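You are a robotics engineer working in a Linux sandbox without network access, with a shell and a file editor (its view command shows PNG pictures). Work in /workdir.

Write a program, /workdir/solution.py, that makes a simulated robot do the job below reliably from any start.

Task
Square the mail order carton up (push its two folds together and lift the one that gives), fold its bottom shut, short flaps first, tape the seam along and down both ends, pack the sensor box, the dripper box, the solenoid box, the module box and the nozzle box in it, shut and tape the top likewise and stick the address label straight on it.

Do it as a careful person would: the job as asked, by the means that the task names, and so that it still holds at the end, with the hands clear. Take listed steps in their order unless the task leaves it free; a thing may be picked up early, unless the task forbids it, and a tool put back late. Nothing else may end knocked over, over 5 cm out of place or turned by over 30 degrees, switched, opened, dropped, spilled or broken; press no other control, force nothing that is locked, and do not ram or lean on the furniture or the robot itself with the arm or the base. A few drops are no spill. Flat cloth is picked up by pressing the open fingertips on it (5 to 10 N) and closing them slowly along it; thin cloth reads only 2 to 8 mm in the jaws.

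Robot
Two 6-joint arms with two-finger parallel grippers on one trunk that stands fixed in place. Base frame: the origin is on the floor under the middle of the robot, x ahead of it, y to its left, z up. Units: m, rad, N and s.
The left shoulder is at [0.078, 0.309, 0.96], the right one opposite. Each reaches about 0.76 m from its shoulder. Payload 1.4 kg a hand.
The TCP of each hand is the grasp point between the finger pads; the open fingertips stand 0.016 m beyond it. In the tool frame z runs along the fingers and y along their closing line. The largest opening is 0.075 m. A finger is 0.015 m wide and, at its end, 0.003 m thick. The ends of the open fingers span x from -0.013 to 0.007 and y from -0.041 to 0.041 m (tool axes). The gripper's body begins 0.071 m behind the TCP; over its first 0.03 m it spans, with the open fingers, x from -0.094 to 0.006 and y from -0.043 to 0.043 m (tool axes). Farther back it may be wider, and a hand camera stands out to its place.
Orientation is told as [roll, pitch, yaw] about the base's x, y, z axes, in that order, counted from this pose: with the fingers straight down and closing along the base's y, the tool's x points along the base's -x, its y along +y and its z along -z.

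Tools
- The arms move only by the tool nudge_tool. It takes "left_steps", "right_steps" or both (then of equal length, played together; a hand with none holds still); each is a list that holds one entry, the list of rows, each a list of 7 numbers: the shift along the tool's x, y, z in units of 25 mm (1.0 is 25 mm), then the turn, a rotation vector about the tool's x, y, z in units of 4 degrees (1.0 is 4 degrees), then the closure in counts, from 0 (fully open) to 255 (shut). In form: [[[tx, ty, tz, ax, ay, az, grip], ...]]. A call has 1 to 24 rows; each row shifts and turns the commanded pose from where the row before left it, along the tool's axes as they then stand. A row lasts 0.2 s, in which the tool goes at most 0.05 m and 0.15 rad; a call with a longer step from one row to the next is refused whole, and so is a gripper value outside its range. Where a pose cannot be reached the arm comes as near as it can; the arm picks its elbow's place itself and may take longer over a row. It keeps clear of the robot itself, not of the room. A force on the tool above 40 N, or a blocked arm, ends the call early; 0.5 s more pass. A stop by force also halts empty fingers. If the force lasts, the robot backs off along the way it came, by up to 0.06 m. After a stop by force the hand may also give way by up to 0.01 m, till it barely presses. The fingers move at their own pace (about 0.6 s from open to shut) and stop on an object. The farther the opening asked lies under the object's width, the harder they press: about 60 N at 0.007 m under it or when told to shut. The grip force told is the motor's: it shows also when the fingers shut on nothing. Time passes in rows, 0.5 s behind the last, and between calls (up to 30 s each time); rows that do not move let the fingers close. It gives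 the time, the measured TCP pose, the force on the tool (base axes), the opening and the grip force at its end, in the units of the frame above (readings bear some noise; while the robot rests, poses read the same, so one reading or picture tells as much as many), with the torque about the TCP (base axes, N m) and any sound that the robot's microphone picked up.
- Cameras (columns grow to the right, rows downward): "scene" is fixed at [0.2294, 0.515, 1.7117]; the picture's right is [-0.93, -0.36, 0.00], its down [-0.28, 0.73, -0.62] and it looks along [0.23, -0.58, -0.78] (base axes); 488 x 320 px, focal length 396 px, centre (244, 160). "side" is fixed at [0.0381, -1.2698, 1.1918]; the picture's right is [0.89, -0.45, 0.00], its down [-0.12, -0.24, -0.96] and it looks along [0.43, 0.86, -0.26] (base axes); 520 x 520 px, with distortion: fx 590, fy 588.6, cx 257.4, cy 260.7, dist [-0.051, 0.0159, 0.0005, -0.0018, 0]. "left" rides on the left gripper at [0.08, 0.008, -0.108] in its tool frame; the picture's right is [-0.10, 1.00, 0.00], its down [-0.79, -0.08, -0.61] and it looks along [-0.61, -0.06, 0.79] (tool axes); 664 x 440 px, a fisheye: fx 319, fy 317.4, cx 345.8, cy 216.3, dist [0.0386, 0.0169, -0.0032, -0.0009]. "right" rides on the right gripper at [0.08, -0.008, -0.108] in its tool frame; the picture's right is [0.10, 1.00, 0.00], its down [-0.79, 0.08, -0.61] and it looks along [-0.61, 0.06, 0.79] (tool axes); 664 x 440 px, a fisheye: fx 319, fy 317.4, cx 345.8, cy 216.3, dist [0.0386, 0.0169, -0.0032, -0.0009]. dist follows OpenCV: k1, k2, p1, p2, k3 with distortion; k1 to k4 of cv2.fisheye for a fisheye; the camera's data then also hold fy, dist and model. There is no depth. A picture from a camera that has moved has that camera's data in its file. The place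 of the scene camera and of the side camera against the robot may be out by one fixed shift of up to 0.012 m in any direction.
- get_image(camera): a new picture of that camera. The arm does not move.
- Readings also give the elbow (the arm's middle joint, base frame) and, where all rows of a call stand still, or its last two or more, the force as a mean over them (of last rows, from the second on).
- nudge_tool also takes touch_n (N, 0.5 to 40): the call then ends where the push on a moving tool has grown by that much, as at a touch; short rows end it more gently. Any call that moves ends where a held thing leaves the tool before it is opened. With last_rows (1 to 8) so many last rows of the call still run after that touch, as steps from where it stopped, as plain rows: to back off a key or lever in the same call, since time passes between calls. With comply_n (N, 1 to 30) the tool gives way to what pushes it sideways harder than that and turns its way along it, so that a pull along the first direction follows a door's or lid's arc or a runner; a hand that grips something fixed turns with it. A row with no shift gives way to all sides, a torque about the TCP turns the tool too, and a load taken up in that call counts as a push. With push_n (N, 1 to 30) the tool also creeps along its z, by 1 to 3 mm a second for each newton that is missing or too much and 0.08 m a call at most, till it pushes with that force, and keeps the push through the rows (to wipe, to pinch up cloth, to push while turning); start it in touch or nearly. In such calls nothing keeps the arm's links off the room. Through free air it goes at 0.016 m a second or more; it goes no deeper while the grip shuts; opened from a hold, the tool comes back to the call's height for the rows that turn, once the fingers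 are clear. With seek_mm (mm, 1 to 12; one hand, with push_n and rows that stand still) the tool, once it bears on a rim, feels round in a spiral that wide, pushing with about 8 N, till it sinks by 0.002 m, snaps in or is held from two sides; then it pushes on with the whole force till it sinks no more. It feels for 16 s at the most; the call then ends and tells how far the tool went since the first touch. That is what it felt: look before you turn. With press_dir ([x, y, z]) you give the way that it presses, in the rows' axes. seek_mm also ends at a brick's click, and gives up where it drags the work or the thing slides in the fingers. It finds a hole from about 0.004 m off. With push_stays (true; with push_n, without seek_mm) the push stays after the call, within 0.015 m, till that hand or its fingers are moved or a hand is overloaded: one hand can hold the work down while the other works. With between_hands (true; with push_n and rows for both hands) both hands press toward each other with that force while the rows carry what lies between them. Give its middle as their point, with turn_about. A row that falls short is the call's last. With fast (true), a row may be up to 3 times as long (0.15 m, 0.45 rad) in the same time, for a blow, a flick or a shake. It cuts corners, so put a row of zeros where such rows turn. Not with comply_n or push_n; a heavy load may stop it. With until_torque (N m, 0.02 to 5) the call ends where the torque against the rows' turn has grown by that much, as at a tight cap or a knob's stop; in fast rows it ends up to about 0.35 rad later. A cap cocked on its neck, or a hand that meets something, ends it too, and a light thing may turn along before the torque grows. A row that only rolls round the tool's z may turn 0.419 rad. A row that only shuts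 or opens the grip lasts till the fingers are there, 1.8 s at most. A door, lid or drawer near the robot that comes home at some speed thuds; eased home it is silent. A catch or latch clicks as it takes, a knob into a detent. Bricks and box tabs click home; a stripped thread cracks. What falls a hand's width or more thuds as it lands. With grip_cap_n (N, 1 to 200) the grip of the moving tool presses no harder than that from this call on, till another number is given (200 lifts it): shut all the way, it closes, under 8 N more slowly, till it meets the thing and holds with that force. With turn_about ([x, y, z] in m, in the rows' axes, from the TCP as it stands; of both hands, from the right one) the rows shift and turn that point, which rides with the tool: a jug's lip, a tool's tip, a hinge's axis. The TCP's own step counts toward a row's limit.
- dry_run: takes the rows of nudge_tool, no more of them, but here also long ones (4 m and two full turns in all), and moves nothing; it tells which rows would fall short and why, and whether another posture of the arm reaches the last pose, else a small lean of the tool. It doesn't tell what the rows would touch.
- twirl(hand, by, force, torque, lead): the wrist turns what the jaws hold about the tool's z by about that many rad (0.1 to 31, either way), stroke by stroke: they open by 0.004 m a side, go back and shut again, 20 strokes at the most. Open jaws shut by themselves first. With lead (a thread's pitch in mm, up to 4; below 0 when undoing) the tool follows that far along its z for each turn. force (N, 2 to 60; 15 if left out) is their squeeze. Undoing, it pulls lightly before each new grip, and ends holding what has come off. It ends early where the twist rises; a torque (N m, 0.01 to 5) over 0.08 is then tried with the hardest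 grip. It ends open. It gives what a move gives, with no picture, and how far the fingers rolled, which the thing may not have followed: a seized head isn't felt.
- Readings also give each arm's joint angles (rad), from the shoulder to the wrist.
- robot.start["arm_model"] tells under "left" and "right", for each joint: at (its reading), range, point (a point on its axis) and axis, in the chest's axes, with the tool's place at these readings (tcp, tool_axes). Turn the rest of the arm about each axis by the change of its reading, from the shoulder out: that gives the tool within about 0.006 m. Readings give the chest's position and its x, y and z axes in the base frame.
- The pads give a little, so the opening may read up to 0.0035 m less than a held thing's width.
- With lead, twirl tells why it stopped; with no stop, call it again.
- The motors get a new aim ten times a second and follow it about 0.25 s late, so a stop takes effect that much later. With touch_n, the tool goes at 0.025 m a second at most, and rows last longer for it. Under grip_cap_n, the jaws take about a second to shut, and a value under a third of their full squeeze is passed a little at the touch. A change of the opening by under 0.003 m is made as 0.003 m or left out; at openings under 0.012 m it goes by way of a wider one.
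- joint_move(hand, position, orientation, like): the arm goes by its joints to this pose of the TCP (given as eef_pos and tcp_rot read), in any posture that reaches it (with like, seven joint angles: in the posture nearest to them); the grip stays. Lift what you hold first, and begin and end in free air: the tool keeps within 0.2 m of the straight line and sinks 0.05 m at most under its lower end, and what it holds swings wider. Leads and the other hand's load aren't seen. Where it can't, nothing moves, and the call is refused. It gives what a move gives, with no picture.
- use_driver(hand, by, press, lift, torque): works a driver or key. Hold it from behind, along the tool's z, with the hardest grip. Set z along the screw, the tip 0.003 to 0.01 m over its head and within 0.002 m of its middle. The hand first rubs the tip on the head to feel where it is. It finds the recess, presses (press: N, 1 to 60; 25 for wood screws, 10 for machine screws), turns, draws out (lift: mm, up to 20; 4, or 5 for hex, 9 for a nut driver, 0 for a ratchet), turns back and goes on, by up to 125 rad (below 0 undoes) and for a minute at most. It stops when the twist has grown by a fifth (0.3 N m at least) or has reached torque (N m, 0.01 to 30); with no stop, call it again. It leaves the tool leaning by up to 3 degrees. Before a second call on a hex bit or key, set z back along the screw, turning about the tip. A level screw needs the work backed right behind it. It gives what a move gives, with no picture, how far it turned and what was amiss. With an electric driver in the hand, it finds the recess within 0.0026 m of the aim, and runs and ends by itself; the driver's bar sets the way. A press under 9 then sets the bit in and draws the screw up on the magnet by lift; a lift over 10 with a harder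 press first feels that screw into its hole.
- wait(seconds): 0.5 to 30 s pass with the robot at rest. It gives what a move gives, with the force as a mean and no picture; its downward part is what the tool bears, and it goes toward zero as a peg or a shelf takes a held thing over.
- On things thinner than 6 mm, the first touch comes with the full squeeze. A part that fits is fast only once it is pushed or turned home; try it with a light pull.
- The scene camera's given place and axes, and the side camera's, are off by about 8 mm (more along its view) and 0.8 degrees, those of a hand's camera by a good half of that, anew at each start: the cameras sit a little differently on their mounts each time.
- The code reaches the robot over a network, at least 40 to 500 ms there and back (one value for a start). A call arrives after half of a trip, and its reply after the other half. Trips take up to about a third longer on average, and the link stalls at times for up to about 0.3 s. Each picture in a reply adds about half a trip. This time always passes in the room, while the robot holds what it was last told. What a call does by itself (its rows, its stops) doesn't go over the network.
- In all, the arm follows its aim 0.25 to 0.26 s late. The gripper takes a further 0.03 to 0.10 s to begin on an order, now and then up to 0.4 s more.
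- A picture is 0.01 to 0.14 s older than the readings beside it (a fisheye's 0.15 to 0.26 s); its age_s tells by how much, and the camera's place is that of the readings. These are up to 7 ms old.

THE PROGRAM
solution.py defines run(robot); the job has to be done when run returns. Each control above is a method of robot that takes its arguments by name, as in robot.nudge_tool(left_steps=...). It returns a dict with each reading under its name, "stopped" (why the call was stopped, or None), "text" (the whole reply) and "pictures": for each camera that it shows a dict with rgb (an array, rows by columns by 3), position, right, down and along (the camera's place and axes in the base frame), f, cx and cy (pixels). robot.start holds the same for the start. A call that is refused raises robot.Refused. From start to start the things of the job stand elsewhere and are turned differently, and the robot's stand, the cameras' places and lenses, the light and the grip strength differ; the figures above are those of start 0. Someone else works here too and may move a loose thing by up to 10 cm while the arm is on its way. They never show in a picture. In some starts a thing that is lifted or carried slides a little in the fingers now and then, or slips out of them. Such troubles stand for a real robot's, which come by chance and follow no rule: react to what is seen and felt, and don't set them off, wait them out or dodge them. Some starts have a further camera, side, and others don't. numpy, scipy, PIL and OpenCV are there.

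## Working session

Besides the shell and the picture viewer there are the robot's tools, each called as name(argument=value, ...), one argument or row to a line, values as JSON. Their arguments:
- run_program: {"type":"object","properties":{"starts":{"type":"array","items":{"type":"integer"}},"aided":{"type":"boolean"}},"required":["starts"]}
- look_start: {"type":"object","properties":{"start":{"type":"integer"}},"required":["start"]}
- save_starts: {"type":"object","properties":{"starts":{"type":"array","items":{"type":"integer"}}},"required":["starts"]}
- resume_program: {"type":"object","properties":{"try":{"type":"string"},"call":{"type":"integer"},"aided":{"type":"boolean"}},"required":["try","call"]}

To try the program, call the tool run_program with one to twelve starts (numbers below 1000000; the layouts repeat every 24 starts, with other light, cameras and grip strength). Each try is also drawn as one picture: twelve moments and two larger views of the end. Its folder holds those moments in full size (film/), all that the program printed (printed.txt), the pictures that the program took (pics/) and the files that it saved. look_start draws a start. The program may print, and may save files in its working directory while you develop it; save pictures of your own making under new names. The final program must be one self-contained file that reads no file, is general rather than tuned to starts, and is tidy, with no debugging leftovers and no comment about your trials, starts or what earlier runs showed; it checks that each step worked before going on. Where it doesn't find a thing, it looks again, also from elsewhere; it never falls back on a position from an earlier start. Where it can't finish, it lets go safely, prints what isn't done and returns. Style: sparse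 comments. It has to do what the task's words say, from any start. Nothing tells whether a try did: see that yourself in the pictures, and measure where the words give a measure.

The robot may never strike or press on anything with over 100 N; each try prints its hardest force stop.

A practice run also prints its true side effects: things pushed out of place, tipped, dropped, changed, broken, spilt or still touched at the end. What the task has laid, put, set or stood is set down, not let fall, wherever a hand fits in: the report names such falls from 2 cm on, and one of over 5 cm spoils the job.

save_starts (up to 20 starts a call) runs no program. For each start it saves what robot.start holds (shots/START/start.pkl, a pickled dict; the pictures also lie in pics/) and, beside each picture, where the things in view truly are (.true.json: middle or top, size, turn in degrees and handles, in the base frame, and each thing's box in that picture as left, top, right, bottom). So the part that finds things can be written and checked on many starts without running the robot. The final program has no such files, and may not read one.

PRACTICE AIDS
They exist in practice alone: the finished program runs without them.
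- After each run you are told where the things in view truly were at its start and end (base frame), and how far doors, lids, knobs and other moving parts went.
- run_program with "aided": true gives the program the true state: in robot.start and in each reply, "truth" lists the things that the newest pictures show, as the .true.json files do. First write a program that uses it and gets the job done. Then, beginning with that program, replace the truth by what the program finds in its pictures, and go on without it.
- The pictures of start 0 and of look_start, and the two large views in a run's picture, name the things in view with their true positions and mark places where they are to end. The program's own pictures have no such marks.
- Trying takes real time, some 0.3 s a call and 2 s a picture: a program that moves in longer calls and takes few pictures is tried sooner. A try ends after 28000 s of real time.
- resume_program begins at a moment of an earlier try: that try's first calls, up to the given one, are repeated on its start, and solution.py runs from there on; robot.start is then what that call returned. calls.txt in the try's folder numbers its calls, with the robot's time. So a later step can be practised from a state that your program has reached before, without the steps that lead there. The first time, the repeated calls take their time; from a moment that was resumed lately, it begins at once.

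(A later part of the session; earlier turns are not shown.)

```bash
cd /workdir && cat src/arm.py src/aid.py src/dev.py
```

```text
# ---------------------------------------------------------------- arms
LEADS = np.array([[0.0] * 6, [0.006, 0.025, 0.017, 0.022, 0.018, 0.016], [-0.006, -0.028, -0.027, -0.023, -0.018, -0.016]])
FINE = np.array([0.0015, 0.0015, 0.002, 0.003, 0.004, 0.006])
STIFF = np.array([80.0, 80.0, 80.0, 10.0, 10.0, 10.0])
# calibration: joint zeros, camera mount, sag per N m, gear play, arm mount
CAL_MEAN = np.r_[np.zeros(12), 0, 0.0004, 0.0004, 0.008, 0.012, 0, -0.003, -0.001, -0.0006, -0.0013, -0.0017, -0.0015,
                 0, 0, -0.003, -0.002, -0.015, 0]
CAL_SIGMA = np.r_[0.008, 0.02, 0.025, 0.05, 0.035, 0.06, [0.003] * 3, [0.005] * 3, 1e-4, 0.0008, 0.001, 0.002, 0.003,
                  1e-4, [0.0007] * 6, [0.012] * 2, 0.005, 0.004, 0.008, 0.002]
# spheres (x, y, z, radius) that fill a finger, counted from its pad, and the rest of the hand
FINGER = np.array([[0, 0.002, 0.012, 0.004], [-0.003, 0.003, -0.002, 0.007], [-0.008, 0.006, -0.02, 0.011],
                   [-0.014, 0.008, -0.037, 0.014], [-0.009, 0.011, -0.055, 0.014], [-0.036, 0.008, -0.052, 0.015],
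                   [-0.06, 0.006, -0.058, 0.012], [-0.084, 0.004, -0.061, 0.010]])
FINGER_HULL = np.array([[x, y * w, -0.074] for x, w in ((0.005, 0.024), (-0.094, 0.01)) for y in (-1, 1)])
PALM = np.array([[x, y, -0.083, 0.02] for x in (-0.012, -0.044, -0.076) for y in (-0.026, 0.026)]
                + [[-0.044, 0, z, 0.033] for z in (-0.11, -0.14, -0.172)]
                + [[0.01, 0, -0.13, 0.01], [0.045, 0, -0.128, 0.01], [0.088, 0, -0.122, 0.02]])
TRUNK = [(pose([0.045, 0, 0.865]), np.array([0.13, 0.425, 0.045])), (pose([-0.04, 0, 1.3]), np.array([0.05, 0.05, 0.45]))]


def camera_mount(hand):
    s = SIDE[hand]
    along = unit([-0.609, -0.0595 * s, 0.791])
    return pose([0.0797, 0.0083 * s, -0.108], frame(along, x=[-0.0975 * s, 0.9952, 0.0005]))


def load_torques(points, axes, at, force):
    return (np.cross(axes, at[..., None, :] - points) * force).sum(-1)


def weight_torques(hand, q, load=None):
    """Joint torques from the arm's own weight and from a held load (mass, place in the tool's frame)."""
    pts, axes, T = chain(hand, q)
    p1, p2, p3, p4 = np.moveaxis(pts, -2, 0)[1:5]
    parts = [(1, (p1 + p2) / 2, 1.0), (2, p2 * 0.55 + p3 * 0.45, 1.0), (3, (p3 + p4) / 2, 0.45), (4, p4, 0.4),
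             (5, p4 + T[..., :3, 2] * 0.07, 0.65)]
    if load:
        parts.append((5, T[..., :3, 3] + T[..., :3, :3] @ load[1], load[0]))
    return sum(load_torques(pts, axes, p, -9.81 * m * EZ) * (np.arange(6) <= j) for j, p, m in parts)


def arm_mount(hand, cal):
    base = pose([0.06, 0.3 * SIDE[hand], 0.92])
    return base @ small(cal[24:30]) @ inv(base)


def true_pose(hand, cal, q, tau, play):
    return arm_mount(hand, cal) @ fk(hand, q + cal[:6] + cal[12:18] * tau + cal[18:24] * play)


class Arm:
    def __init__(self, hand):
        self.hand, self.side = hand, SIDE[hand]
        self.base = np.array([0.06, 0.3 * self.side, 0.96])
        self.cal = CAL_MEAN.copy()
        self.grip, self.gap = 0.0, 0.075
        self.load = self.push = self.held = None
        self.point = TIP * EZ
        self.q = self.q_cmd = self.goal = None
        self.play, self.way = np.zeros(6), np.zeros(6, int)
        self.leads = LEADS.copy()
        self.force = np.zeros(3)

    def read(self, reply):
        q = joints_of(self.hand, reply[self.hand + "_joint angles"])
        if self.q is not None:
            self.play = np.clip(self.play + (q - self.q) / 0.004, -1, 1)
        self.q = q
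        self.gap = reply[self.hand + "_finger_gap"]
        self.force = np.array(reply[self.hand + "_contact_force"])

    def state(self):
        return self.q, weight_torques(self.hand, self.q, self.load) + self.push_torques(self.q), self.play

    def push_torques(self, q):
        if self.push is None:
            return 0.0
        pts, axes, T = chain(self.hand, q)
        return load_torques(pts, axes, T[..., :3, 3] + T[..., :3, :3] @ self.point, -self.push)

    def at(self, q):
        return true_pose(self.hand, self.cal, q, weight_torques(self.hand, q, self.load), 0.0)

    @property
    def T(self):
        return true_pose(self.hand, self.cal, *self.state())

    @property
    def tip(self):
        return apply(self.T, TIP * EZ)

    @property
    def mount(self):
        return camera_mount(self.hand) @ small(self.cal[6:12])

    def heading(self, p):
        return math.atan2(p[1] - self.base[1], p[0] - self.base[0])

    def solve(self, T):
        """Joint readings at which the tool truly has this pose, and their margin to the limits."""
        q, stretch = ik(self.hand, inv(arm_mount(self.hand, self.cal)) @ T)
        q = q - self.cal[:6] - self.cal[12:18] * (weight_torques(self.hand, q, self.load) + self.push_torques(q))
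        return q, np.minimum(np.minimum(q - Q_LO, Q_HI - q).min(-1), 8 * (stretch - 0.004))

    def body(self, q, gap=None):
        """Centres and radii of spheres that fill the arm and what it holds; the fingertips come first."""
        pts, axes, T = chain(self.hand, q + self.cal[:6])
        finger = FINGER + [0, (self.gap if gap is None else gap) / 2, 0, 0]
        local = [np.stack([finger, finger * [1, -1, 1, 1]], 1).reshape(-1, 4), PALM]
        local = np.vstack(local + ([] if self.held is None else [self.held]))
        p1, p2, p3, p4 = np.moveaxis(pts, -2, 0)[1:5]
        knee = p2 + FORE_UP * unit(np.cross(p3 - p2, axes[..., 1, :]))
        links = [(p4 - 0.062 * axes[..., 4, :], 0.042), (p3, 0.046), (p2, 0.056), (knee, 0.046)]
        links += [(p3 + (knee - p3) * t, 0.032) for t in (0.2, 0.4, 0.6, 0.8)]
        links += [(p1 + (p2 - p1) * t, 0.045) for t in (0.25, 0.5, 0.75)]
        centres = np.concatenate([local[:, :3] @ np.swapaxes(T[..., :3, :3], -1, -2) + T[..., None, :3, 3],
                                  np.stack([p for p, _ in links], -2)], -2)
        return apply(arm_mount(self.hand, self.cal), centres), np.r_[local[:, 3], [r for _, r in links]]

    def commands(self, qs):
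        """Motor aims that lead the wanted joint path by the friction's lag and by the give under load and push."""
        qs = np.array(qs)
        give = (weight_torques(self.hand, qs, self.load) - weight_torques(self.hand, qs) + self.push_torques(qs)) / STIFF
        leads, here = [], self.q
        for q in qs:
            moves = np.abs(q - here) > FINE
            self.way = np.where(moves, np.sign(q - here), self.way).astype(int)
            here = np.where(moves, q, here)
            leads.append(self.leads[self.way, np.arange(6)])
        self.wanted = qs[-1]
        return np.clip(qs + leads - give, Q_LO + 0.005, Q_HI - 0.005)

    def learn(self, gain):
        """Corrects the leads by what a move through free air has left over."""
        self.leads[self.way, np.arange(6)] += gain * np.clip(self.wanted - self.q, -0.02, 0.02)
        self.leads = np.clip(self.leads, LEADS - 0.025, LEADS + 0.025)

    @property
    def miss(self):
        return norm(apply(self.T, self.point) - apply(self.goal, self.point))


def closure(gap):
    return float(np.clip(255 * (1 - gap / 0.075), 0, 255))


def between_joints(a, b, t):
    return a + (b - a) * t


def box_distance(points, boxes):
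    """Signed distance from points to the nearest of the boxes, given as pairs of pose and half sizes."""
    best = np.full(points.shape[:-1], 1.0)
    for T, half in boxes:
        d = np.abs((points - T[:3, 3]) @ T[:3, :3]) - half
        best = np.minimum(best, norm(np.maximum(d, 0)) + np.minimum(d.max(-1), 0))
    return best


class Robot:
    """Moves both arms along paths of true tool poses."""

    def __init__(self, link):
        self.link = link
        self.left, self.right = Arm("left"), Arm("right")
        self.arms = (self.left, self.right)
        self.rng = np.random.default_rng(0)
        self.read(link.start)

    def other(self, arm):
        return self.right if arm is self.left else self.left

    def read(self, reply):
        for arm in self.arms:
            arm.read(reply)
        return reply

    def sync(self, arm):
        T = fk(arm.hand, np.clip(arm.q, Q_LO + 0.01, Q_HI - 0.01))
        angles = Rot.from_matrix(T[:3, :3] @ DOWN).as_euler("xyz")
        self.read(self.link.joint_move(hand=arm.hand, position=T[:3, 3].tolist(), orientation=angles.tolist()))
        arm.q_cmd, arm.goal = ik(arm.hand, T)[0], arm.T

    def play(self, paths, hold=1, grips=None):
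        """Plays joint paths of equal length, one entry a row."""
        aims = {arm: np.vstack([arm.q_cmd, arm.commands(qs)]) for arm, qs in paths.items()}
        count = len(next(iter(aims.values())))
        parts = np.ones(count - 1)
        for arm, qs in aims.items():
            T = fk(arm.hand, qs)
            D = inv(T[:-1]) @ T[1:]
            parts = np.maximum(parts, np.ceil(np.maximum(norm(D[:, :3, 3]) / 0.044, norm(logr(D[:, :3, :3])) / 0.13)))
        at = np.r_[np.concatenate([i + np.arange(n) / n for i, n in enumerate(parts)]), [count - 1] * (hold + 1)]
        rows = {}
        for arm, qs in aims.items():
            aims[arm] = np.array([np.interp(at, np.arange(count), joint) for joint in qs.T]).T
            T = fk(arm.hand, aims[arm])
            D = inv(T[:-1]) @ T[1:]
            rows[arm] = np.c_[D[:, :3, 3] / 0.025, logr(D[:, :3, :3]) / (4 * D2R), np.full(len(D), arm.grip)]
            if grips and arm in grips:
                rows[arm][-hold - 2:, 6] = arm.grip = closure(grips[arm])
        for k in range(0, len(at) - 1, 24):
            reply = self.read(self.link.nudge_tool(**{a.hand + "_steps": [rows[a][k:k + 24].tolist()] for a in rows}))
            for arm in rows:
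                arm.q_cmd = aims[arm][k + 1:k + 25][-1]
            if reply["stopped"] or "short" in reply["text"]:
                print("stopped:", reply["stopped"], [l[:200] for l in reply["text"].split("\n") if "short" in l])
                for arm in rows:
                    self.sync(arm)
                raise Failed("a move was stopped")

    def follow(self, ways, speed=0.12, hold=1, grips=None):
        """Moves through tool poses on straight lines; two hands go through their lists in step."""
        ways = {arm: [arm.goal, *np.reshape(w, (-1, 4, 4))] for arm, w in ways.items()}
        poses = {arm: [] for arm in ways}
        for i in range(1, max(len(w) for w in ways.values())):
            legs = {arm: (w[min(i, len(w)) - 1], w[min(i, len(w) - 1)]) for arm, w in ways.items()}
            n = max(1, *(math.ceil(max(d, a / 4) / speed / 0.2 - 0.1) for d, a in (apart(*g) for g in legs.values())))
            for arm, (A, B) in legs.items():
                poses[arm] += [between(A, B, (k + 1) / n) for k in range(n)]
        paths = {}
        for arm, w in poses.items():
            paths[arm], margin = arm.solve(np.array(w))
            if margin.min() < -0.2:
                raise Failed("a pose is out of the %s arm's reach" % arm.hand)
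            if margin.min() < 0: print('   reach', arm.hand, margin.min().round(2), paths[arm][margin.argmin()])  #dev
        for arm, w in ways.items():
            arm.goal = w[-1]
        return self.play(paths, hold, grips)

    def settle(self, *arms, hold=2):
        """Takes up what is left between the tools and their goals."""
        return self.play({arm: [arm.solve(arm.goal)[0]] for arm in arms}, hold)

    def refine(self, *arms, within=0.0015):
        """Brings tools that touch nothing close to their goals."""
        for _ in range(3):
            arms = [arm for arm in arms if arm.miss > within]
            if not arms:
                break
            for arm in arms:
                arm.learn(0.8)
            self.settle(*arms, hold=1)

    def jaws(self, gaps, **options):
        for arm, gap in gaps.items():
            arm.grip = closure(gap)
        self.read(self.link.nudge_tool(**{a.hand + "_steps": [[[0.0] * 6 + [a.grip]] * 2] for a in gaps}, **options))

    def clearance(self, arm, q, avoid, touch=(), gap=None, partner=True):
        """Room between the arm and the boxes to avoid, those that its fingertips may touch, and the other arm."""
        centres, radii = arm.body(q, gap)
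        room = (box_distance(centres, avoid) - radii).min(-1)
        if len(avoid):
            room = np.minimum(room, (box_distance(centres[..., :-3, :], TRUNK) - radii[:-3]).min(-1))
        room = np.minimum(room, (box_distance(centres[..., 4:, :], touch) - radii[4:]).min(-1) + 0.006)
        if partner is not False:
            other = self.other(arm)
            far, size = other.body(other.q if partner is True else partner)
            d = (centres ** 2).sum(-1)[..., None] + (far ** 2).sum(-1) - 2 * centres @ far.T
            room = np.minimum(room, (np.sqrt(np.maximum(d, 0)) - size - radii[:, None]).min((-1, -2)) - 0.01)
        return room

    def rate(self, arm, options, avoid, touch=(), gap=None, partner=True, keep=600, cost=0.0):
        """Scores rows of tool poses by their worst joint margin and room; 1 is ample, below 0 won't do."""
        q, margin = arm.solve(options)
        score = np.minimum(margin.min(-1) / 0.2, 1)
        best = np.argsort(cost - score)[:keep]
        best = best[score[best] > -0.5]
        room = np.full(len(score), -9.0)
        room[best] = self.clearance(arm, q[best], avoid, touch, gap, partner).min(-1) / 0.015
        return np.where(score > -0.5, np.minimum(score, room), score - 9)

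    def choose(self, arm, options, avoid, touch=(), gap=None, partner=True, cost=0.0, what="a move"):
        score = self.rate(arm, options, avoid, touch, gap, partner, cost=cost)
        k = np.argmax(score - cost - 10 * (score < -0.3))
        if score[k] < 0.6: print('   tight', what, arm.hand, score[k].round(2), arm.solve(options[k])[1].min().round(2))  #dev
        if score[k] < -0.3:
            raise Failed("the %s arm has no posture for %s" % (arm.hand, what))
        return k

    def thread(self, arm, options, avoid, touch, gap, partner=None, cost=0.0, what="a move"):
        """Picks one tool pose for each waypoint, so that all have room and each lies near the one before."""
        layers = []
        for k, poses in enumerate(options):
            score = self.rate(arm, poses[:, None], avoid[k], touch[k], gap, False if partner is None else partner[k], 900)
            price = np.broadcast_to(cost, options.shape[:2])[k] + 2 * (1 - score) ** 2
            best = np.argsort(price)[:400]
            q, total, back = arm.solve(poses[best])[0], price[best], None
            if layers:
                step = ((q[:, None] - layers[-1][1]) ** 2).sum(-1)
                sums = layers[-1][2] + 2 * step + 4 * step ** 2
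                total, back = total + sums.min(1), sums.argmin(1)
            layers.append((best, q, total, back, score[best]))
        i, way, worst = layers[-1][2].argmin(), [], 1.0
        for poses, (best, _, _, back, score) in zip(options[::-1], layers[::-1]):
            way.append(poses[best[i]])
            worst, i = min(worst, score[i]), i if back is None else back[i]
        if worst < 0.3: print('   tight', what, arm.hand, round(worst, 2))  #dev
        if worst < -0.4:
            raise Failed("the %s arm has no posture for %s" % (arm.hand, what))
        return np.array(way[::-1])

    def route(self, arm, end, avoid, gap):
        """Joint waypoints to the end that keep clear of things, from two trees grown toward each other."""
        ends = np.array([arm.q, end])
        own = self.clearance(arm, ends, avoid, gap=gap)

        def advance(a, b):
            qs = a + (b - a) * np.linspace(0, 1, 3 + int(np.abs(b - a).max() / 0.05))[:, None]
            near = np.abs(qs[:, None] - ends).max(-1)
            need = np.minimum(room, (np.minimum(own, room) - 0.003 + 0.04 * near).min(-1))
            blocked = np.flatnonzero(self.clearance(arm, qs, avoid, gap=gap) < need)
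            return (b, True) if not len(blocked) else (qs[max(0, blocked[0] - 2)], False)

        def extend(tree, q):
            parent = min(tree, key=lambda node: norm(node[-1] - q))
            q, arrived = advance(parent[-1], q)
            if arrived or norm(q - parent[-1]) > 0.05:
                tree.append(parent + [q])
                return tree[-1], arrived
            return parent, False

        for room in (0.025, 0.016, 0.009):
            if advance(*ends)[1]:
                return [end]
            trees = [[[q]] for q in ends]
            for i in range(300):
                side = i % 2
                q = between_joints(ends[side], ends[1 - side], self.rng.random() ** 2)
                q = q + self.rng.normal(size=6) * [0.3, 0.4, 0.4, 0.4, 0.3, 0.3] + [0, -0.3, 0, 0, 0, 0]
                first = extend(trees[side], np.clip(q, Q_LO + 0.1, Q_HI - 0.1))[0]
                second, met = extend(trees[1 - side], first[-1])
                if met:
                    path = (first + second[-2::-1])[::1 - 2 * side]
                    for _ in range(40):
                        (j, s), (k, t) = (divmod(x, 1) for x in np.sort(self.rng.random(2)) * (len(path) - 1))
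                        j, k = int(j), int(k)
                        a, b = between_joints(*path[j:j + 2], s), between_joints(*path[k:k + 2], t)
                        if k > j and advance(a, b)[1]:
                            path = path[:j + 1] + [a, b] + path[k + 1:]
                    return path[1:]
        raise Failed("the %s arm finds no free way" % arm.hand)

    def go(self, arm, T, avoid, gap=None, pace=0.13, hold=1):
        """Moves to a tool pose by the joints, round whatever is in the way."""
        end = np.clip(arm.solve(T)[0], Q_LO + 0.02, Q_HI - 0.02)
        path = np.array([arm.q] + self.route(arm, end, avoid, arm.gap))
        length = np.r_[0, np.cumsum(np.abs(np.diff(path, axis=0)).max(-1) + 1e-6)]
        at = np.linspace(0, length[-1], math.ceil(length[-1] / pace) + 1)[1:]
        arm.goal = T
        if getattr(self, 'trace', 0):  #dev
            fine = np.array([np.interp(np.linspace(0, length[-1], 200), length, joint) for joint in path.T]).T; room = self.clearance(arm, fine, avoid)  #dev
            print('   go', arm.hand, len(path), room[::20], room.min(), room.argmin()); self.see_carton('go%d' % self.link.n)  #dev
        return self.play({arm: np.array([np.interp(at, length, joint) for joint in path.T]).T}, hold,
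                         None if gap is None else {arm: gap})


class Aided:
    """true state in place of pictures"""
    def aid_start(self):
        T = self.link.truth
        c = T['carton']
        self.carton = Carton(pose([*c['centre'][:2], TABLE + CARD / 2], rz((c['yaw'] + 90) * D2R)))
        self.edge, self.rim = 0.345, 0.38
        self.things = {}
        for n, t in T.items():
            if n.endswith(' box'):
                self.things[n[:-4]] = (pose(t['centre'], rz(t['yaw'] * D2R)), np.array(t['size']) / 2)
        l = T['address label']; P = pose(l['centre'], rz((l['yaw'] + 90) * D2R))
        self.label = P; self.things['feeder'] = (P @ pose([0.015, 0, -0.0375]), np.array([0.072, 0.06, 0.0375]))
        self.gun = pose([0.564, -0.616, 0.769], rz(10 * D2R))
        self.things['board'] = (pose([0.93, -0.3, 0.9]), np.array([0.08, 0.26, 0.2]))
    def see_carton(self, tag='', cams=('scene', 'side')):
        seen = {}
        for cam in cams:
            r = self.link.get_image(camera=cam)
            if tag: cv2.imwrite('%s_%s.png' % (tag, cam), r['pictures'][cam]['rgb'][..., ::-1])
            seen.update({t['name'].replace('mail order ', ''): t for t in r['truth']})
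        c = self.carton
        for n, t in seen.items():
            w = n.split()
            if w[0] != 'carton' or 'now' not in t: continue
            if w[2] == 'wall': c.shear = (180 - t['now'] if w[1] == 'back' else t['now']) * D2R
            else: c.flaps[int(w[2] == 'top'), WALLS.index(w[1])] = t['now'] * D2R
        idx, P = ([0], [seen['carton']['centre']]) if 'carton' in seen else ([], [])
        for n, t in seen.items():
            w = n.split()
            if w[0] == 'carton' and 'now' in t:
                idx.append(WALLS.index(w[1]) + {'wall': 0, 'bottom': 4, 'top': 8}[w[2]]); P.append(t['centre'])
        if len(idx) < 3: print('few parts seen'); return c
        loc = c.but(T=np.eye(4)).plates()[0][idx, :3, 3]; P = np.array(P)
        R = Rot.align_vectors(P - P.mean(0), loc - loc.mean(0))[0].as_matrix()
        c.T = pose(P.mean(0) - R @ loc.mean(0), R)
        m = c.middle
        print('[%d %.0fs] %s mid %s X %s Y %s shear %.0f flaps %s %s' % (self.link.n, self.link.t, tag, m[:3, 3], m[:3, 0].round(2), m[:3, 1].round(2), c.shear / D2R, *(c.flaps / D2R).round().astype(int)))
        return c
    def see_boxes(self, cams=('scene', 'side')):
        for cam in cams:
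            for t in self.link.get_image(camera=cam)['truth']:
                if t['name'].endswith(' box'):
                    n = t['name'][:-4]; P = pose(t['centre'], rz(t['yaw'] * D2R))
                    if n in self.things: self.things[n] = (P, np.array(t['size']) / 2)
                    else: print('  packed', n, apply(inv(self.foot_frame()), P[:3, 3]), t['yaw'])


import pickle, os, time
np.set_printoptions(precision=3, suppress=True, linewidth=200)
class Link:
    def __init__(self, robot, n=0):
        self.robot, self.n, self.start, self.Refused = robot, n, robot.start, robot.Refused
        self.truth = {}; self.t = 0
        self.note(robot.start)
    def note(self, r):
        for t in r.get('truth', []) or []:
            self.truth[t['name'].replace('mail order ', '')] = t
    def __getattr__(self, name):
        def call(**kw):
            r = getattr(self.robot, name)(**kw)
            self.n += 1; self.note(r); self.last = r; self.t = r.get('time_s', self.t)
            for line in r['text'].split('\n'):
                if 'heard' in line or 'sound' in line: print('   [%d] %s' % (self.n, line))
            return r
        return call

def save(b, name):
    d = {k: v for k, v in b.__dict__.items() if k != 'link'}
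    pickle.dump((b.link.n, pack(d), b.link.truth), open('ck_%s.pkl' % name, 'wb'))
    print('checkpoint', name, 'call', b.link.n)
def pack(d):
    import io
    class P(pickle.Pickler):
        def reducer_override(self, o):
            if type(o).__name__ in ('Arm', 'Carton', 'View'): return (dict, ([('_cls', type(o).__name__)] + list(o.__dict__.items()),))
            return NotImplemented
    f = io.BytesIO(); P(f).dump(d); return f.getvalue()
def unpack(o, memo):
    if isinstance(o, dict) and '_cls' in o:
        if id(o) not in memo:
            x = memo[id(o)] = object.__new__(globals()[o['_cls']]); x.__dict__.update({k: unpack(v, memo) for k, v in o.items() if k != '_cls'})
        return memo[id(o)]
    if isinstance(o, dict): return {k: unpack(v, memo) for k, v in o.items()}
    if isinstance(o, (list, tuple)): return type(o)(unpack(v, memo) for v in o)
    return o
def load(robot, run, name):
    import glob
    n, d, truth = pickle.load(open(glob.glob('/workdir/runs/%03d_*/ck_%s.pkl' % (run, name))[0], 'rb'))
    b = Job.__new__(Job); b.__dict__.update(unpack(pickle.loads(d), {}))
    b.link = Link(robot, n); b.link.truth = {**truth, **b.link.truth}
    return b
def fresh(robot, s=0):
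    b = Job(Link(robot))
    for a in b.arms:
        a.cal = pickle.load(open('/workdir/tmp/cal%d%s.pkl' % (s, a.hand), 'rb'))[:30]
        b.sync(a)
    b.aid_start()
    return b
def pics(b,tag,cams=('side',)):
    for c in cams:
        r=b.link.get_image(camera=c); cv2.imwrite('%s_%s.png'%(tag,c),r['pictures'][c]['rgb'][...,::-1])
def errs(b):
    for a in b.arms:
        if a.hand[0] in getattr(b, 'shown', 'lr'): print('     ', a.hand[0], 'err mm', ((a.T - a.goal)[:3, 3] * 1e3).round(0), 'deg', (logr(a.T[:3, :3] @ a.goal[:3, :3].T) / D2R).round(0), 'F', a.force, 'gap', a.gap)
def felt(a):
    pts, axes, T = chain(a.hand, a.q)
    J = np.cross(axes, apply(T, a.point) - pts)
    tau = STIFF * (a.q_cmd - a.leads[a.way, np.arange(6)] - a.q) - (weight_torques(a.hand, a.q, a.load) - weight_torques(a.hand, a.q)) * -1
    w = np.array([1, .5, .6, 3, 4, 4.])
    return np.linalg.lstsq(J * w[:, None], tau * w, rcond=None)[0]
def gunshot(b,tag,S,cams=('side','scene')):
    R=b.right; p=apply(inv(S),apply(R.T,R.point)); tr=''
    for cam in cams:
        r=b.link.get_image(camera=cam); cv2.imwrite('%s_%s.png'%(tag,cam),r['pictures'][cam]['rgb'][...,::-1])
        for t in r['truth']:
            if 'tape' in t['name'] and 'gun' not in t['name']: tr=str(t)[:300]
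    G=inv(S)@R.T@inv(b.grasp)
    print(' [%d]'%b.link.n,tag,'roller',(p*1e3).round(0),'tilt %.0f'%(math.atan2(G[0,0],-G[2,0])/D2R),'F',(felt(R)@S[:3,:3]).round(1),'gap',R.gap,tr)
def peek(b,arm,target,eye_dir,dist,tag):
    """points the hand's camera at a target from a direction"""
    d=unit(eye_dir); roll,j1,j2=grid(np.arange(-180,180,15)*D2R,(-0.3,0,0.3),(-0.5,-0.25,0))
    up=np.array([-d[1],d[0],0.]); C=pose(np.array(target)+d*dist,frame(-d,x=up)@rz(roll)@ry(j1)@rx(j2))
    T=C@inv(arm.mount); k=b.choose(arm,T[:,None],b.everything(),cost=abs(j1)+abs(j2))
    b.reach(arm,T[k]); r=b.link.get_image(camera=arm.hand); cv2.imwrite(tag+'.png',r['pictures'][arm.hand]['rgb'][...,::-1])
```

```bash
cd /workdir && sed -n 1,420p src/job.py
```

```text
# ---------------------------------------------------------------- the job
GUN_PARTS = [([0.04, 0.007, 0], [0.052, 0.052, 0.029]), ([-0.09, -0.017, 0], [0.064, 0.012, 0.017]),
             ([0.125, -0.038, 0], [0.03, 0.025, 0.027])]
GUN_BALLS = np.array([[0.04 + 0.03 * math.cos(a), 0.007 + 0.03 * math.sin(a), 0, 0.03] for a in np.arange(6) * math.pi / 3]
                     + [[0.138, -0.044, z, 0.018] for z in (-0.012, 0.012)] + [[0.105, -0.03, 0, 0.026]]
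                     + [[x, -0.017, 0, 0.017] for x in (-0.14, -0.11, -0.08, -0.05, -0.02)])
GUN_HIGH = TABLE + 0.029
ROLLER, ROLLER_R, TAPE_PULL = np.array([0.143, -0.051, 0]), 0.011, 1.0


LABEL = np.array([0.057, 0.038])
FLOOR = TABLE + 2 * CARD
# where the boxes go: from the carton's middle away from the left arm, to the left, and up
SLOTS = {"module": (0.084, 0.031, 0), "nozzle": (0.017, 0.031, 0), "sensor": (0.071, -0.031, 0),
         "dripper": (0.073, -0.031, 0.04), "solenoid": (0.08, 0.031, 0.032)}
# where the carton stands for each part of the job: x, y and the heading of its seam
SHORT_FLAPS, TAPING, TIPPING, PACKING = (0.46, -0.14, -60 * D2R), (0.46, -0.14, -35 * D2R), (0.47, -0.1, 0), (0.425, -0.06, -45 * D2R)


def standing(place):
    """An open carton that stands upright at a place."""
    M = pose([*place[:2], TABLE + CARD / 2 + HIGH_LONG], rz(place[2] - math.pi / 2) @ ry(-math.pi / 2))
    return Carton(M @ pose([0, 0, -WIDE / 2 - CARD / 2]), math.pi / 2, [[math.pi / 2] * 4, [0] * 4])


def arc(length, turn):
    return pose((length * np.sinc(turn / 2 / math.pi))[:, None] * rz(turn / 2)[..., 0], rz(turn))


def gun_grasp(tilt, flip):
    return pose([-0.07, -0.017, 0], frame(ry(-np.asarray(tilt, float)) @ -EZ, y=flip * EY))


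class Job(Robot, Aided):
    def fixed(self, without=()):
        """Boxes that stand for all on the table but the carton."""
        boxes = [(pose([self.edge + 0.5, -0.1, TABLE - 0.03]), np.array([0.5, 1.0, 0.03]))] * ("table" not in without)
        if "gun" not in without and self.gun is not None:
            boxes += [(self.gun @ pose(p), np.array(half)) for p, half in GUN_PARTS]
        return boxes + [box for name, box in self.things.items() if name not in without]

    def everything(self, without=()):
        return self.fixed(without) + self.carton.boxes()

    def reach(self, arm, T, gap=None, without=(), hold=1):
        return self.go(arm, T, self.everything(without), gap, hold=hold)

    def flat_plan(self):
        """How far to push the flat carton sideways, then ahead and round, so that both hands can work on it."""
        M = self.carton.middle
        yaw = math.atan2(M[1, 0], M[0, 0])
        side, ahead, turn = grid(np.arange(-24, 10, 2) / 100, np.arange(25) / 100, np.arange(-50, 31, 4) * D2R + 2 * D2R)
        moves = pose(np.outer(side, EY)) @ arc(ahead, turn)
        front = M @ moves @ inv(M) @ self.carton.T
        x, y = front[:, 0, 3], front[:, 1, 3]
        off = (np.maximum(0.535 + 0.5 * np.maximum(y + 0.25, 0) - x, 0) + np.maximum(x - 0.57, 0) + np.maximum(-0.28 - y, 0)
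               + np.maximum(y + 0.19, 0) + 0.15 * np.maximum(np.abs(yaw + turn + 0.15) - 0.1, 0))
        cost = 10 * off + np.abs(side) + np.abs(ahead) + 0.12 * (side != 0) + 0.12 * (ahead != 0) + 9 * (0.11 * np.abs(turn) > np.abs(ahead) + 1e-6)
        best = np.argsort(cost)[:400]
        rim = grid((-1, 0, 1), np.linspace(-1, 1, 7), (0,)).T * [HIGH_LONG + FLAP, (LONG + WIDE) / 2, 0] + [0, 0, 0.02]
        ends = M @ moves[best]
        room = box_distance(rim @ np.swapaxes(ends[:, :3, :3], 1, 2) + ends[:, None, :3, 3], self.fixed(("table", *SLOTS))).min(-1)
        k = best[np.argmin(cost[best] + 20 * np.maximum(0.025 - room, 0))]
        return side[k], ahead[k], turn[k]

    def push_flat(self, contacts, normal, moves):
        """Pushes the flat carton by fingertips at points of its rim through moves, all given in its middle's frame."""
        c, M = self.carton, self.carton.middle
        frames = M @ np.concatenate([moves[:1], moves[:1], moves, moves[-1:]])
        back, up = np.r_[0.03, 0.02, [0] * len(moves), 0.02], np.r_[0.04, [0.003] * (len(moves) + 1), 0.03]
        states = [c.but(T=F @ inv(M) @ c.T) for F in frames]
        ways, partner = {}, None
        for arm, point in contacts.items():
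            tips = [np.r_[apply(F, point - b * normal)[:2], TABLE + u] for F, b, u in zip(frames, back, up)]
            normals = unit(frames[:, :3, :3] @ normal - 2 * EZ)
            ways[arm] = self.tip_way(arm, tips, normals, states, range(12), partner, "pushing the flat carton")
            partner = arm.solve(ways[arm])[0]
        self.reach_both({arm: way[0] for arm, way in ways.items()}, 0)
        self.follow({arm: way[1] for arm, way in ways.items()}, 0.06)
        self.refine(*ways, within=0.002)
        self.follow({arm: way[2:] for arm, way in ways.items()}, 0.06)
        self.carton = states[-1]
        self.see_carton('pushed')

    def place_flat(self):
        for _ in range(6):
            side, ahead, turn = self.flat_plan()
            print('flat', self.carton.T[:2, 3], side, ahead, turn / D2R)  #dev
            if side:
                normal, stroke = np.sign(side) * EY, np.linspace(0, min(abs(side), 0.1), 3)
                self.push_flat({self.arms[int(side > 0)]: -normal * (LONG + WIDE + CARD) / 2}, normal, pose(np.outer(stroke, normal)))
            elif ahead:
                normal, t = EX, np.linspace(0, 1, 4)
                self.push_flat({arm: 0.14 * arm.side * EY - (HIGH_LONG + FLAP) * normal for arm in self.arms}, normal, arc(ahead * t, turn * t))
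            else:
                return

    def square(self):
        L, R, c = self.left, self.right, self.carton
        C, yaw = c.T, math.atan2(c.T[1, 0], c.T[0, 0])
        table, *rest = self.fixed()
        rim = np.array([-HIGH_LONG - FLAP, -0.025, CARD / 2])
        tips = apply(C, rim + [[-0.035, 0, 0.05], [-0.02, 0, 0.016], [0.010, 0, 0]])
        heading, lean, roll = grid(np.arange(-60, 21, 10), np.arange(35, 66, 5), np.arange(-120, 121, 15)) * D2R
        A = aimed(yaw + heading, lean, roll)
        options = tip_pose(tips, A[:, None])
        opened = [box for a in (40, 90, 125) for box in c.but(shear=a * D2R).boxes(without=(0, 4, 8, 9, 10, 11))]
        pin = options[self.choose(L, options, rest, [table] + opened, 0, False, what="holding the lower layer",
                                  cost=np.abs(A[:, 2, 0]) + 0.3 * np.abs(heading) + np.abs(lean - 0.95))]

        def on_wall(angle, radius, off):
            a = angle * D2R
            return apply(C, [-0.03, -LONG / 2 - radius * math.cos(a) - off * math.sin(a),
                             CARD / 2 + radius * math.sin(a) - off * math.cos(a)])

        tips = [on_wall(2, 0.19, -0.05), on_wall(2, 0.188, 0.006), on_wall(2, 0.166, 0.008), on_wall(12, 0.164, 0.008),
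                on_wall(25, 0.163, 0.009), on_wall(40, 0.158, 0.009), on_wall(55, 0.148, 0.007)]
        tips += [on_wall(a, 0.13, CARD) for a in (70, 85, 100, 113, 124, 138, 115, 95, 80)]
        heading, lean, roll = grid(np.arange(30, 101, 5), np.arange(30, 66, 5), np.arange(-120, 121, 15)) * D2R
        options = tip_pose(tips, aimed(yaw + heading, lean, roll)[:, None])
        hull = aimed(heading, lean, roll) @ FINGER_HULL.T
        ramp = np.arctan2(hull[:, 2], -hull[:, 1]).max(-1)
        k = self.choose(R, options, rest, [table], 0, L.solve(pin[-1])[0], 2 * ramp, "lifting the fold")
        arc = options[k]
        print('ramp', ramp[k] / D2R, heading[k] / D2R, lean[k] / D2R, roll[k] / D2R)  #dev
        self.reach_both({L: pin[0], R: arc[0]}, 0)
        self.follow({L: pin[1], R: arc[1]}, 0.06)
        self.refine(L, R)
        self.follow({L: pin[2]}, 0.03)
        L.push = -16.0 * EZ
        self.settle(L)
        inward = unit(pin[2, :3, 3] - arc[2, :3, 3])
        for k, push, lift in ((1, 0, -3), (2, 4, -3), (3, 8, 1.5), (4, 6, 1.5), (5, 4, 1), (6, 2, 0)):
            R.push = push * inward + lift * EZ
            self.follow({R: arc[k]}, 0.04, hold=0)
        R.push = None
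        self.follow({R: arc[7:-3]}, 0.08)
        self.link.wait(seconds=8)
        self.follow({R: arc[-3:]}, 0.08, hold=0)
        L.push = None
        self.follow({L: pin[::-1], R: pose(-0.05 * C[:3, 1]) @ arc[-1]}, 0.08)
        self.see_carton('square')

    def tumble(self, end, yaw, target):
        """Frames of the lying carton's middle as this end is raised and it comes to stand at a new place."""
        c = self.carton
        M = c.middle
        now = math.atan2(*((1 - 2 * end) * M[1::-1, 0]))
        start = pose(M[:3, 3], rz(now))
        corners = np.vstack([apply(inv(start) @ P, h * grid(*[(-1, 1)] * 3).T) for P, h in c.boxes()])
        frames, angles = [], np.array([0, 3, 15, 30, 45, 62, 78, 90, 90])
        for t, angle, lift in zip((0, 0.1, 0.4, 0.7, 0.9, 1, 1, 1, 1), angles, (0, 0.025, 0.02, 0.018, 0.018, 0.018, 0.018, 0.02, 0)):
            A = rz(now + wrap(yaw - now) * min(t, angle / 70)) @ ry(angle * D2R)
            frames.append(pose([*(M[:2, 3] * (1 - t) + np.array(target) * t), TABLE + lift - (corners @ A[2]).min()], A))
        return np.array(frames)

    def stand_up(self, end, yaw, target):
        L, c = self.left, self.carton
        frames = self.tumble(end, yaw, target)
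        plates = c.plates()[0]
        k = 4 + 4 * end + np.argmax(plates[:4, 2, 3])
        flap = inv(frames[0]) @ plates[k]
        heading, side, along = grid(np.arange(-65, 66, 5) * D2R, (1, -1), (-0.02, 0, 0.02))
        G = pose(np.c_[0 * along + flap[0, 3] - FLAP / 2 + 0.02, along, 0 * along + flap[2, 3]],
                 frame(rz(heading)[..., 0], y=side[:, None] * EZ))
        ways = frames @ G[:, None]
        ways = np.concatenate([ways[:, :1] @ pose([0, 0, -0.06]), ways], 1)
        fits = self.rate(L, ways[:, :2], c.boxes(), gap=0.04, partner=False) > 0.3
        way = ways[self.choose(L, ways, self.fixed(), gap=0.03, partner=False, cost=20.0 * ~fits + 10 * np.abs(along), what="standing the carton up")]
        self.clear_of(L, way)
        self.reach(L, way[0], 0.06)
        self.refine(L, within=0.004)
        self.follow({L: way[1]}, 0.06)
        self.jaws({L: 0}, grip_cap_n=30)
        L.load = (0.1, apply(inv(way[1]), frames[0, :3, 3]))
        self.follow({L: way[2:9]}, 0.1)
        L.load = None
        self.follow({L: way[9]}, 0.03)
        self.jaws({L: 0.05}, grip_cap_n=200)
        self.follow({L: pose(0.05 * EZ) @ L.goal @ pose([0, 0, -0.02])}, 0.06)
        c.moved(frames[-1] @ inv(frames[0]))
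        self.see_carton('stands')

    def tip_way(self, arm, tips, normals, states, touched, partner, what):
        """Poses of the shut fingertips that push along the normals at these points, as the carton goes through states."""
        heading, lean, roll = grid(np.arange(-75, 76, 15), np.arange(0, 81, 10), np.arange(-105, 106, 15)) * D2R
        A = aimed(arm.heading(tips[0]) + heading, lean, roll)
        table, *rest = self.fixed()
        return self.thread(arm, tip_pose(np.array(tips)[:, None], A), [rest + s.boxes(without=touched) for s in states],
                           [[table] + [s.boxes()[k] for k in touched] for s in states], 0, partner, 1 - normals @ A[:, :, 2].T, what)

    def flap_way(self, arm, wall, states, offs, partner, along):
        end = self.carton.upper
        k = 4 + 4 * end + wall
        normals = np.array([s.plates()[0][k, :3, 2] for s in states])
        tips = [s.on_flap(end, wall, 0.07, along, off) for s, off in zip(states, offs)]
        return self.tip_way(arm, tips, normals, states, (k,), partner, "folding a flap"), normals

    def by_side(self, walls):
        return dict(zip(self.arms, sorted(walls, key=lambda i: -self.carton.plates()[0][i, 1, 3])))

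    def crease_way(self, wall, holder=None):
        """The hand and its poses that pinch an upright flap and turn it about its crease as far as there is room."""
        c, end = self.carton, self.carton.upper
        k, out = 4 + 4 * end + wall, (2 * end - 1) * EX
        along, lean, flip = grid(np.arange(-0.09, 0.091, 0.018) * (0.65 if wall % 2 else 1), np.arange(-70, 71, 10) * D2R, (1, -1))
        grasps = pose((FLAP / 2 - 0.014) * out + np.outer(along, EY), frame(rz(lean) @ -out, y=flip[:, None] * EZ))
        angles = np.r_[c.flaps[end, wall], np.arange(15, 76, 10) * D2R]
        angles = angles[(angles == angles[0]) | (angles > angles[0] + 5 * D2R)]
        frames = np.array([c.folded(end, (wall,), a).plates()[0][k] for a in angles])
        ways = np.concatenate([frames[:1] @ pose(0.045 * out), frames]) @ grasps[:, None]
        avoid = self.fixed() + c.boxes(without=(k,))
        best = -np.inf, None
        for arm in self.arms if holder is None else [self.other(holder)]:
            q, margin = arm.solve(ways)
            room = np.c_[self.clearance(arm, q[:, :2], self.everything(), gap=0.05, partner=holder is not None),
                         self.clearance(arm, q[:, 2:], avoid, gap=0.0, partner=holder is not None)]
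            score = np.minimum.accumulate(np.minimum(np.minimum(margin / 0.15, room / 0.012), 1), 1)[:, 1:]
            worth = 2 * score - 2 * (score < 0.3) + angles / ((25 if wall % 2 else 12) * D2R) - (3 * np.abs(along) + 0.2 * np.abs(lean))[:, None]
            i, j = np.unravel_index(np.argmax(worth - 9 * (angles < 40 * D2R)), worth.shape)
            if worth[i, j] > best[0]:
                best = worth[i, j], score[i, j], arm, ways[i, :j + 2], angles[:j + 1]
        return best[1:]

    def break_crease(self, wall, holder=None):
        """Pinches a flap and bends it inward, pressing down so that the carton stays put."""
        score, arm, way, angles = self.crease_way(wall, holder)
        print('crease', wall, arm.hand, score.round(2), angles[-1] / D2R)  #dev
        if score < -0.2:
            raise Failed("no hand can bend a flap")
        if holder is None:
            self.clear_of(arm, way)
        self.reach(arm, way[0], 0.05)
        self.refine(arm, within=0.004)
        self.follow({arm: way[1]}, 0.08)
        self.jaws({arm: 0}, grip_cap_n=200)
        arm.push = -6.0 * EZ
        self.follow({arm: way[2:]}, 0.07)
        self.link.wait(seconds=5)
        self.see_carton('bent%d' % wall)  #dev
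        arm.push = None
        rest = 0.68 * (angles[-1] - 12 * D2R)
        k = np.searchsorted(angles, rest)
        last = between(way[k], way[k + 1], (rest - angles[k - 1]) / (angles[k] - angles[k - 1]))
        self.follow({arm: [*way[:k:-1], last]}, 0.1)
        self.jaws({arm: 0.03})
        self.follow({arm: last @ inv(way[1]) @ way[0]}, 0.1)
        self.carton.flaps[self.carton.upper, wall] = rest
        self.see_carton('broken%d' % wall)

    def press_flaps(self, walls, lasts, force, aside=0.0):
        """Presses two facing flaps in together, the left one first in lasts; gives the hands' ways back."""
        c, end, walls = self.carton, self.carton.upper, self.by_side(walls)
        first = c.flaps[end, list(walls.values())].min()
        steps = np.linspace(first, max(lasts), max(2, round((max(lasts) - first) / (18 * D2R)) + 1))
        angles = np.minimum(np.r_[first, steps][:, None], lasts)
        states = [c.folded(end, walls.values(), a) for a in angles]
        ways, normals, partner = {}, {}, None
        for arm, wall in walls.items():
            along = -aside * (arm is self.right) * np.sign(c.plates()[0][wall, 0, 1])
            ways[arm], normals[arm] = self.flap_way(arm, wall, states, np.r_[0.025, 0 * steps], partner, along)
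            partner = arm.solve(ways[arm])[0]
        self.reach_both({arm: way[0] for arm, way in ways.items()}, 0)
        self.refine(*self.arms, within=0.003)
        for k in range(1, len(angles)):
            for arm in self.arms:
                arm.push = normals[arm][k] * force * min(k / 3, 1)
            self.follow({arm: ways[arm][k] for arm in self.arms}, 0.07, hold=0)
        self.link.wait(seconds=6)
        self.carton = states[-1]
        self.see_carton('held')  #dev
        return {arm: ways[arm][angles[:, i] > 0.45 * lasts[i]][::-1] for i, arm in enumerate(self.arms)}

    def let_go(self, ways):
        for arm in ways:
            arm.push = None
        self.follow({arm: [*way, pose(0.03 * EZ) @ way[-1]] for arm, way in ways.items()}, 0.1)

    def fold_bottom(self):
        self.slide_carton(SHORT_FLAPS)
        for wall in (1, 3):
            self.break_crease(wall)
        self.let_go(self.press_flaps((1, 3), np.full(2, 132 * D2R), 5))
        self.carton.flaps[0, [1, 3]] = 85 * D2R
        self.see_carton('short')
        self.slide_carton(TAPING)
        self.break_crease(0)
        self.shut_long_flaps()

    def shut_long_flaps(self):
        end = self.carton.upper
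        for wall in (0, 2, 0, 2):
            if self.carton.flaps[end, wall] < 15 * D2R:
                self.break_crease(wall)
        self.let_go(self.press_flaps((0, 2), np.full(2, 88 * D2R), 6.5))
        self.carton.flaps[end] = np.array([53, 88, 53, 88]) * D2R
        self.see_carton('long')

    def fold_top(self):
        L, R = self.arms
        self.slide_carton(TAPING)
        for wall in (1, 3):
            self.break_crease(wall)
        ways = self.press_flaps((1, 3), np.array([135, 86]) * D2R, 5, 0.02)
        self.let_go({L: ways[L]})
        self.carton.flaps[1, self.by_side((1, 3))[L]] = 85 * D2R
        self.see_carton('short')
        self.break_crease(self.by_side((0, 2))[L], R)
        self.let_go({R: ways[R]})
        self.see_carton('latched'); save(self, 'latched')  #dev
        self.shut_long_flaps()

    def reach_both(self, goals, gap=None):
        """Brings both hands to their poses, first the one whose place isn't taken by the other."""
        order = sorted(goals, key=lambda arm: -self.clearance(arm, arm.solve(goals[arm])[0], ()))
        self.clear_of(order[0], goals[order[0]][None])
        for arm in order:
            self.reach(arm, goals[arm], gap)

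    def park(self, arm):
        self.reach(arm, tip_pose([0.28, 0.47 * arm.side, 0.96], aimed(0.3 * arm.side, 0.15)))

    def foot_frame(self):
        """Frame on the table under the standing carton's middle, x along the seam and away from the robot."""
        S = self.seam_frame()
        return pose([*S[:2, 3], TABLE], S[:3, :3] @ rz(math.pi))

    def wall_way(self, arm, frames, high, offs, what):
        """Tool poses that keep both open fingertips on the long wall at the arm's side, as the carton goes through frames."""
        inward, about, lean = grid((1, -1), np.arange(-40, 41, 10) * D2R, np.arange(15, 76, 5) * D2R)
        normal = -arm.side * EY
        A = frame(normal * np.cos(lean)[:, None] - ry(about)[..., 2] * np.sin(lean)[:, None], x=inward[:, None] * normal)
        tips = high * EZ - np.outer(WIDE / 2 + CARD + np.array(offs), normal)
        local = tip_pose(tips, A[:, None])
        shape = self.carton.but(T=inv(self.foot_frame()) @ self.carton.T)
        hull = np.vstack([PALM, FINGER[2:]])
        room = (box_distance(hull[:, :3] @ np.swapaxes(A, 1, 2) + local[:, np.argmin(offs), None, :3, 3], shape.boxes()) - hull[:, 3]).min(-1)
        cost = 20.0 * (room < 0.006) + 0.5 * np.abs(about) + 0.3 * lean
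        options = frames @ local
        k = self.choose(arm, options, self.fixed(), (), 0.075, False, cost, what)
        print('wall', arm.hand, inward[k], about[k] / D2R, lean[k] / D2R, room[k])  #dev
        return options[k]

    def herd(self, target):
        """Slides the standing carton to a place (x, y, yaw) between the fingertips of both hands."""
        start, goal = self.foot_frame(), pose([*target[:2], TABLE], rz(target[2]))
        frames = np.array([between(start, goal, t) for t in (0, 0, 0, 0.33, 0.67, 1, 1)])
        ways = {arm: self.wall_way(arm, frames, 0.11, (0.04, 0.01, 0, 0, 0, 0, 0.03), "sliding the carton") for arm in self.arms}
        self.reach_both({arm: way[0] for arm, way in ways.items()}, 0.075)
        self.follow({arm: way[1] for arm, way in ways.items()}, 0.08)
        self.refine(*self.arms, within=0.003)
        for k in range(2, 6):
            for arm in self.arms:
                arm.push = -2.5 * arm.side * frames[k, :3, 1]
            self.follow({arm: way[k] for arm, way in ways.items()}, 0.05, hold=0)
        for arm in self.arms:
            arm.push = None
        self.follow({arm: way[6] for arm, way in ways.items()}, 0.06)
        self.carton.moved(goal @ inv(start))
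        self.see_carton('herded')

    def lay_down(self):
        """Tips the standing carton over onto the right hand, which stops its foot and then lets it down."""
        L, R, c, F = self.left, self.right, self.carton, self.foot_frame()
        foot = F @ pose([0, -WIDE / 2 - CARD, 0])
        tilts = foot @ pose(np.zeros(3), rx(np.array([0, 0, 0, 11, 24, 36, 48]) * D2R))
        tips = [apply(T, [0, WIDE + 2 * CARD + off, high]) for T, off, high in
                zip(tilts, (0.04, 0.01, 0, 0, 0, 0, 0), (0.14, 0.14, 0.14, 0.145, 0.15, 0.152, 0.154))]
        states = [c.but(T=T @ inv(foot) @ c.T) for T in tilts]
        push = self.tip_way(L, tips, -tilts[:, :3, 1], states, range(12), None, "tipping the carton")
        tips = apply(foot, [[0, -y, z] for y, z in ((0.04, 0.04), (0.005, 0.016), (0.05, 0.016), (0.12, 0.014), (0.2, 0.01), (0.23, 0.02))])
        heading, lean, roll = grid(np.arange(-50, 11, 5), np.arange(40, 71, 5), np.arange(-120, 121, 15)) * D2R
        A = aimed(heading + math.pi / 2, lean, roll)
        hull = A @ FINGER_HULL.T
        ramp = np.arctan2(hull[:, 2], -hull[:, 1]).max(-1)
        table, *rest = self.fixed()
        stop = self.thread(R, tip_pose(tips[:, None], F[:3, :3] @ A), [rest] * 6, [[table]] * 6, 0, None, 3 * ramp, "letting the carton down")
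        hull = F[:3, :3].T @ stop[:, :3, :3] @ FINGER_HULL.T; print('ramp', np.arctan2(hull[:, 2], -hull[:, 1]).max(-1) / D2R)  #dev
        self.reach_both({L: push[0], R: stop[0]}, 0)
        self.follow({L: push[1], R: stop[1]}, 0.06)
        self.refine(L, R, within=0.003)
        self.follow({L: push[2:5]}, 0.05)
        self.see_carton('tip16')  #dev
        self.follow({R: stop[2]}, 0.06)
        self.see_carton('tip20')  #dev
        self.follow({L: push[5:]}, 0.04)
        self.see_carton('tip46')  #dev
        self.follow({R: stop[3]}, 0.06)
        self.see_carton('tip70')  #dev
        self.follow({R: stop[4:]}, 0.05)
        c.moved(foot @ pose(np.zeros(3), rx(math.pi / 2)) @ inv(foot))
        self.see_carton('lies')

    def gun_ways(self, gun, grasp):
        T = gun @ grasp
        return np.stack([pose(0.02 * EZ) @ T @ pose([0, 0, -0.05]), T, pose(0.04 * EZ) @ T], -3)

    def take_gun(self, grasp):
        R = self.right
        way = self.gun_ways(self.gun, grasp)
        self.reach(R, way[0], 0.07)
        self.refine(R, within=0.003)
        self.follow({R: way[1]}, 0.06)
        self.refine(R, within=0.003)
        self.jaws({R: 0}, grip_cap_n=200)
        self.grasp = grasp
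        R.load = (0.45, apply(inv(grasp), [0, 0.01, 0.01]))
        R.held = np.c_[apply(inv(grasp), GUN_BALLS[:, :3]), GUN_BALLS[:, 3]]
        self.follow({R: way[2]}, 0.06)
        self.gun = None

    def put_gun(self, gun):
        R = self.right
        way = self.gun_ways(gun, self.grasp)
        self.reach(R, way[2])
        self.refine(R, within=0.003)
        self.follow({R: way[1]}, 0.04)
        R.load = R.held = None
```

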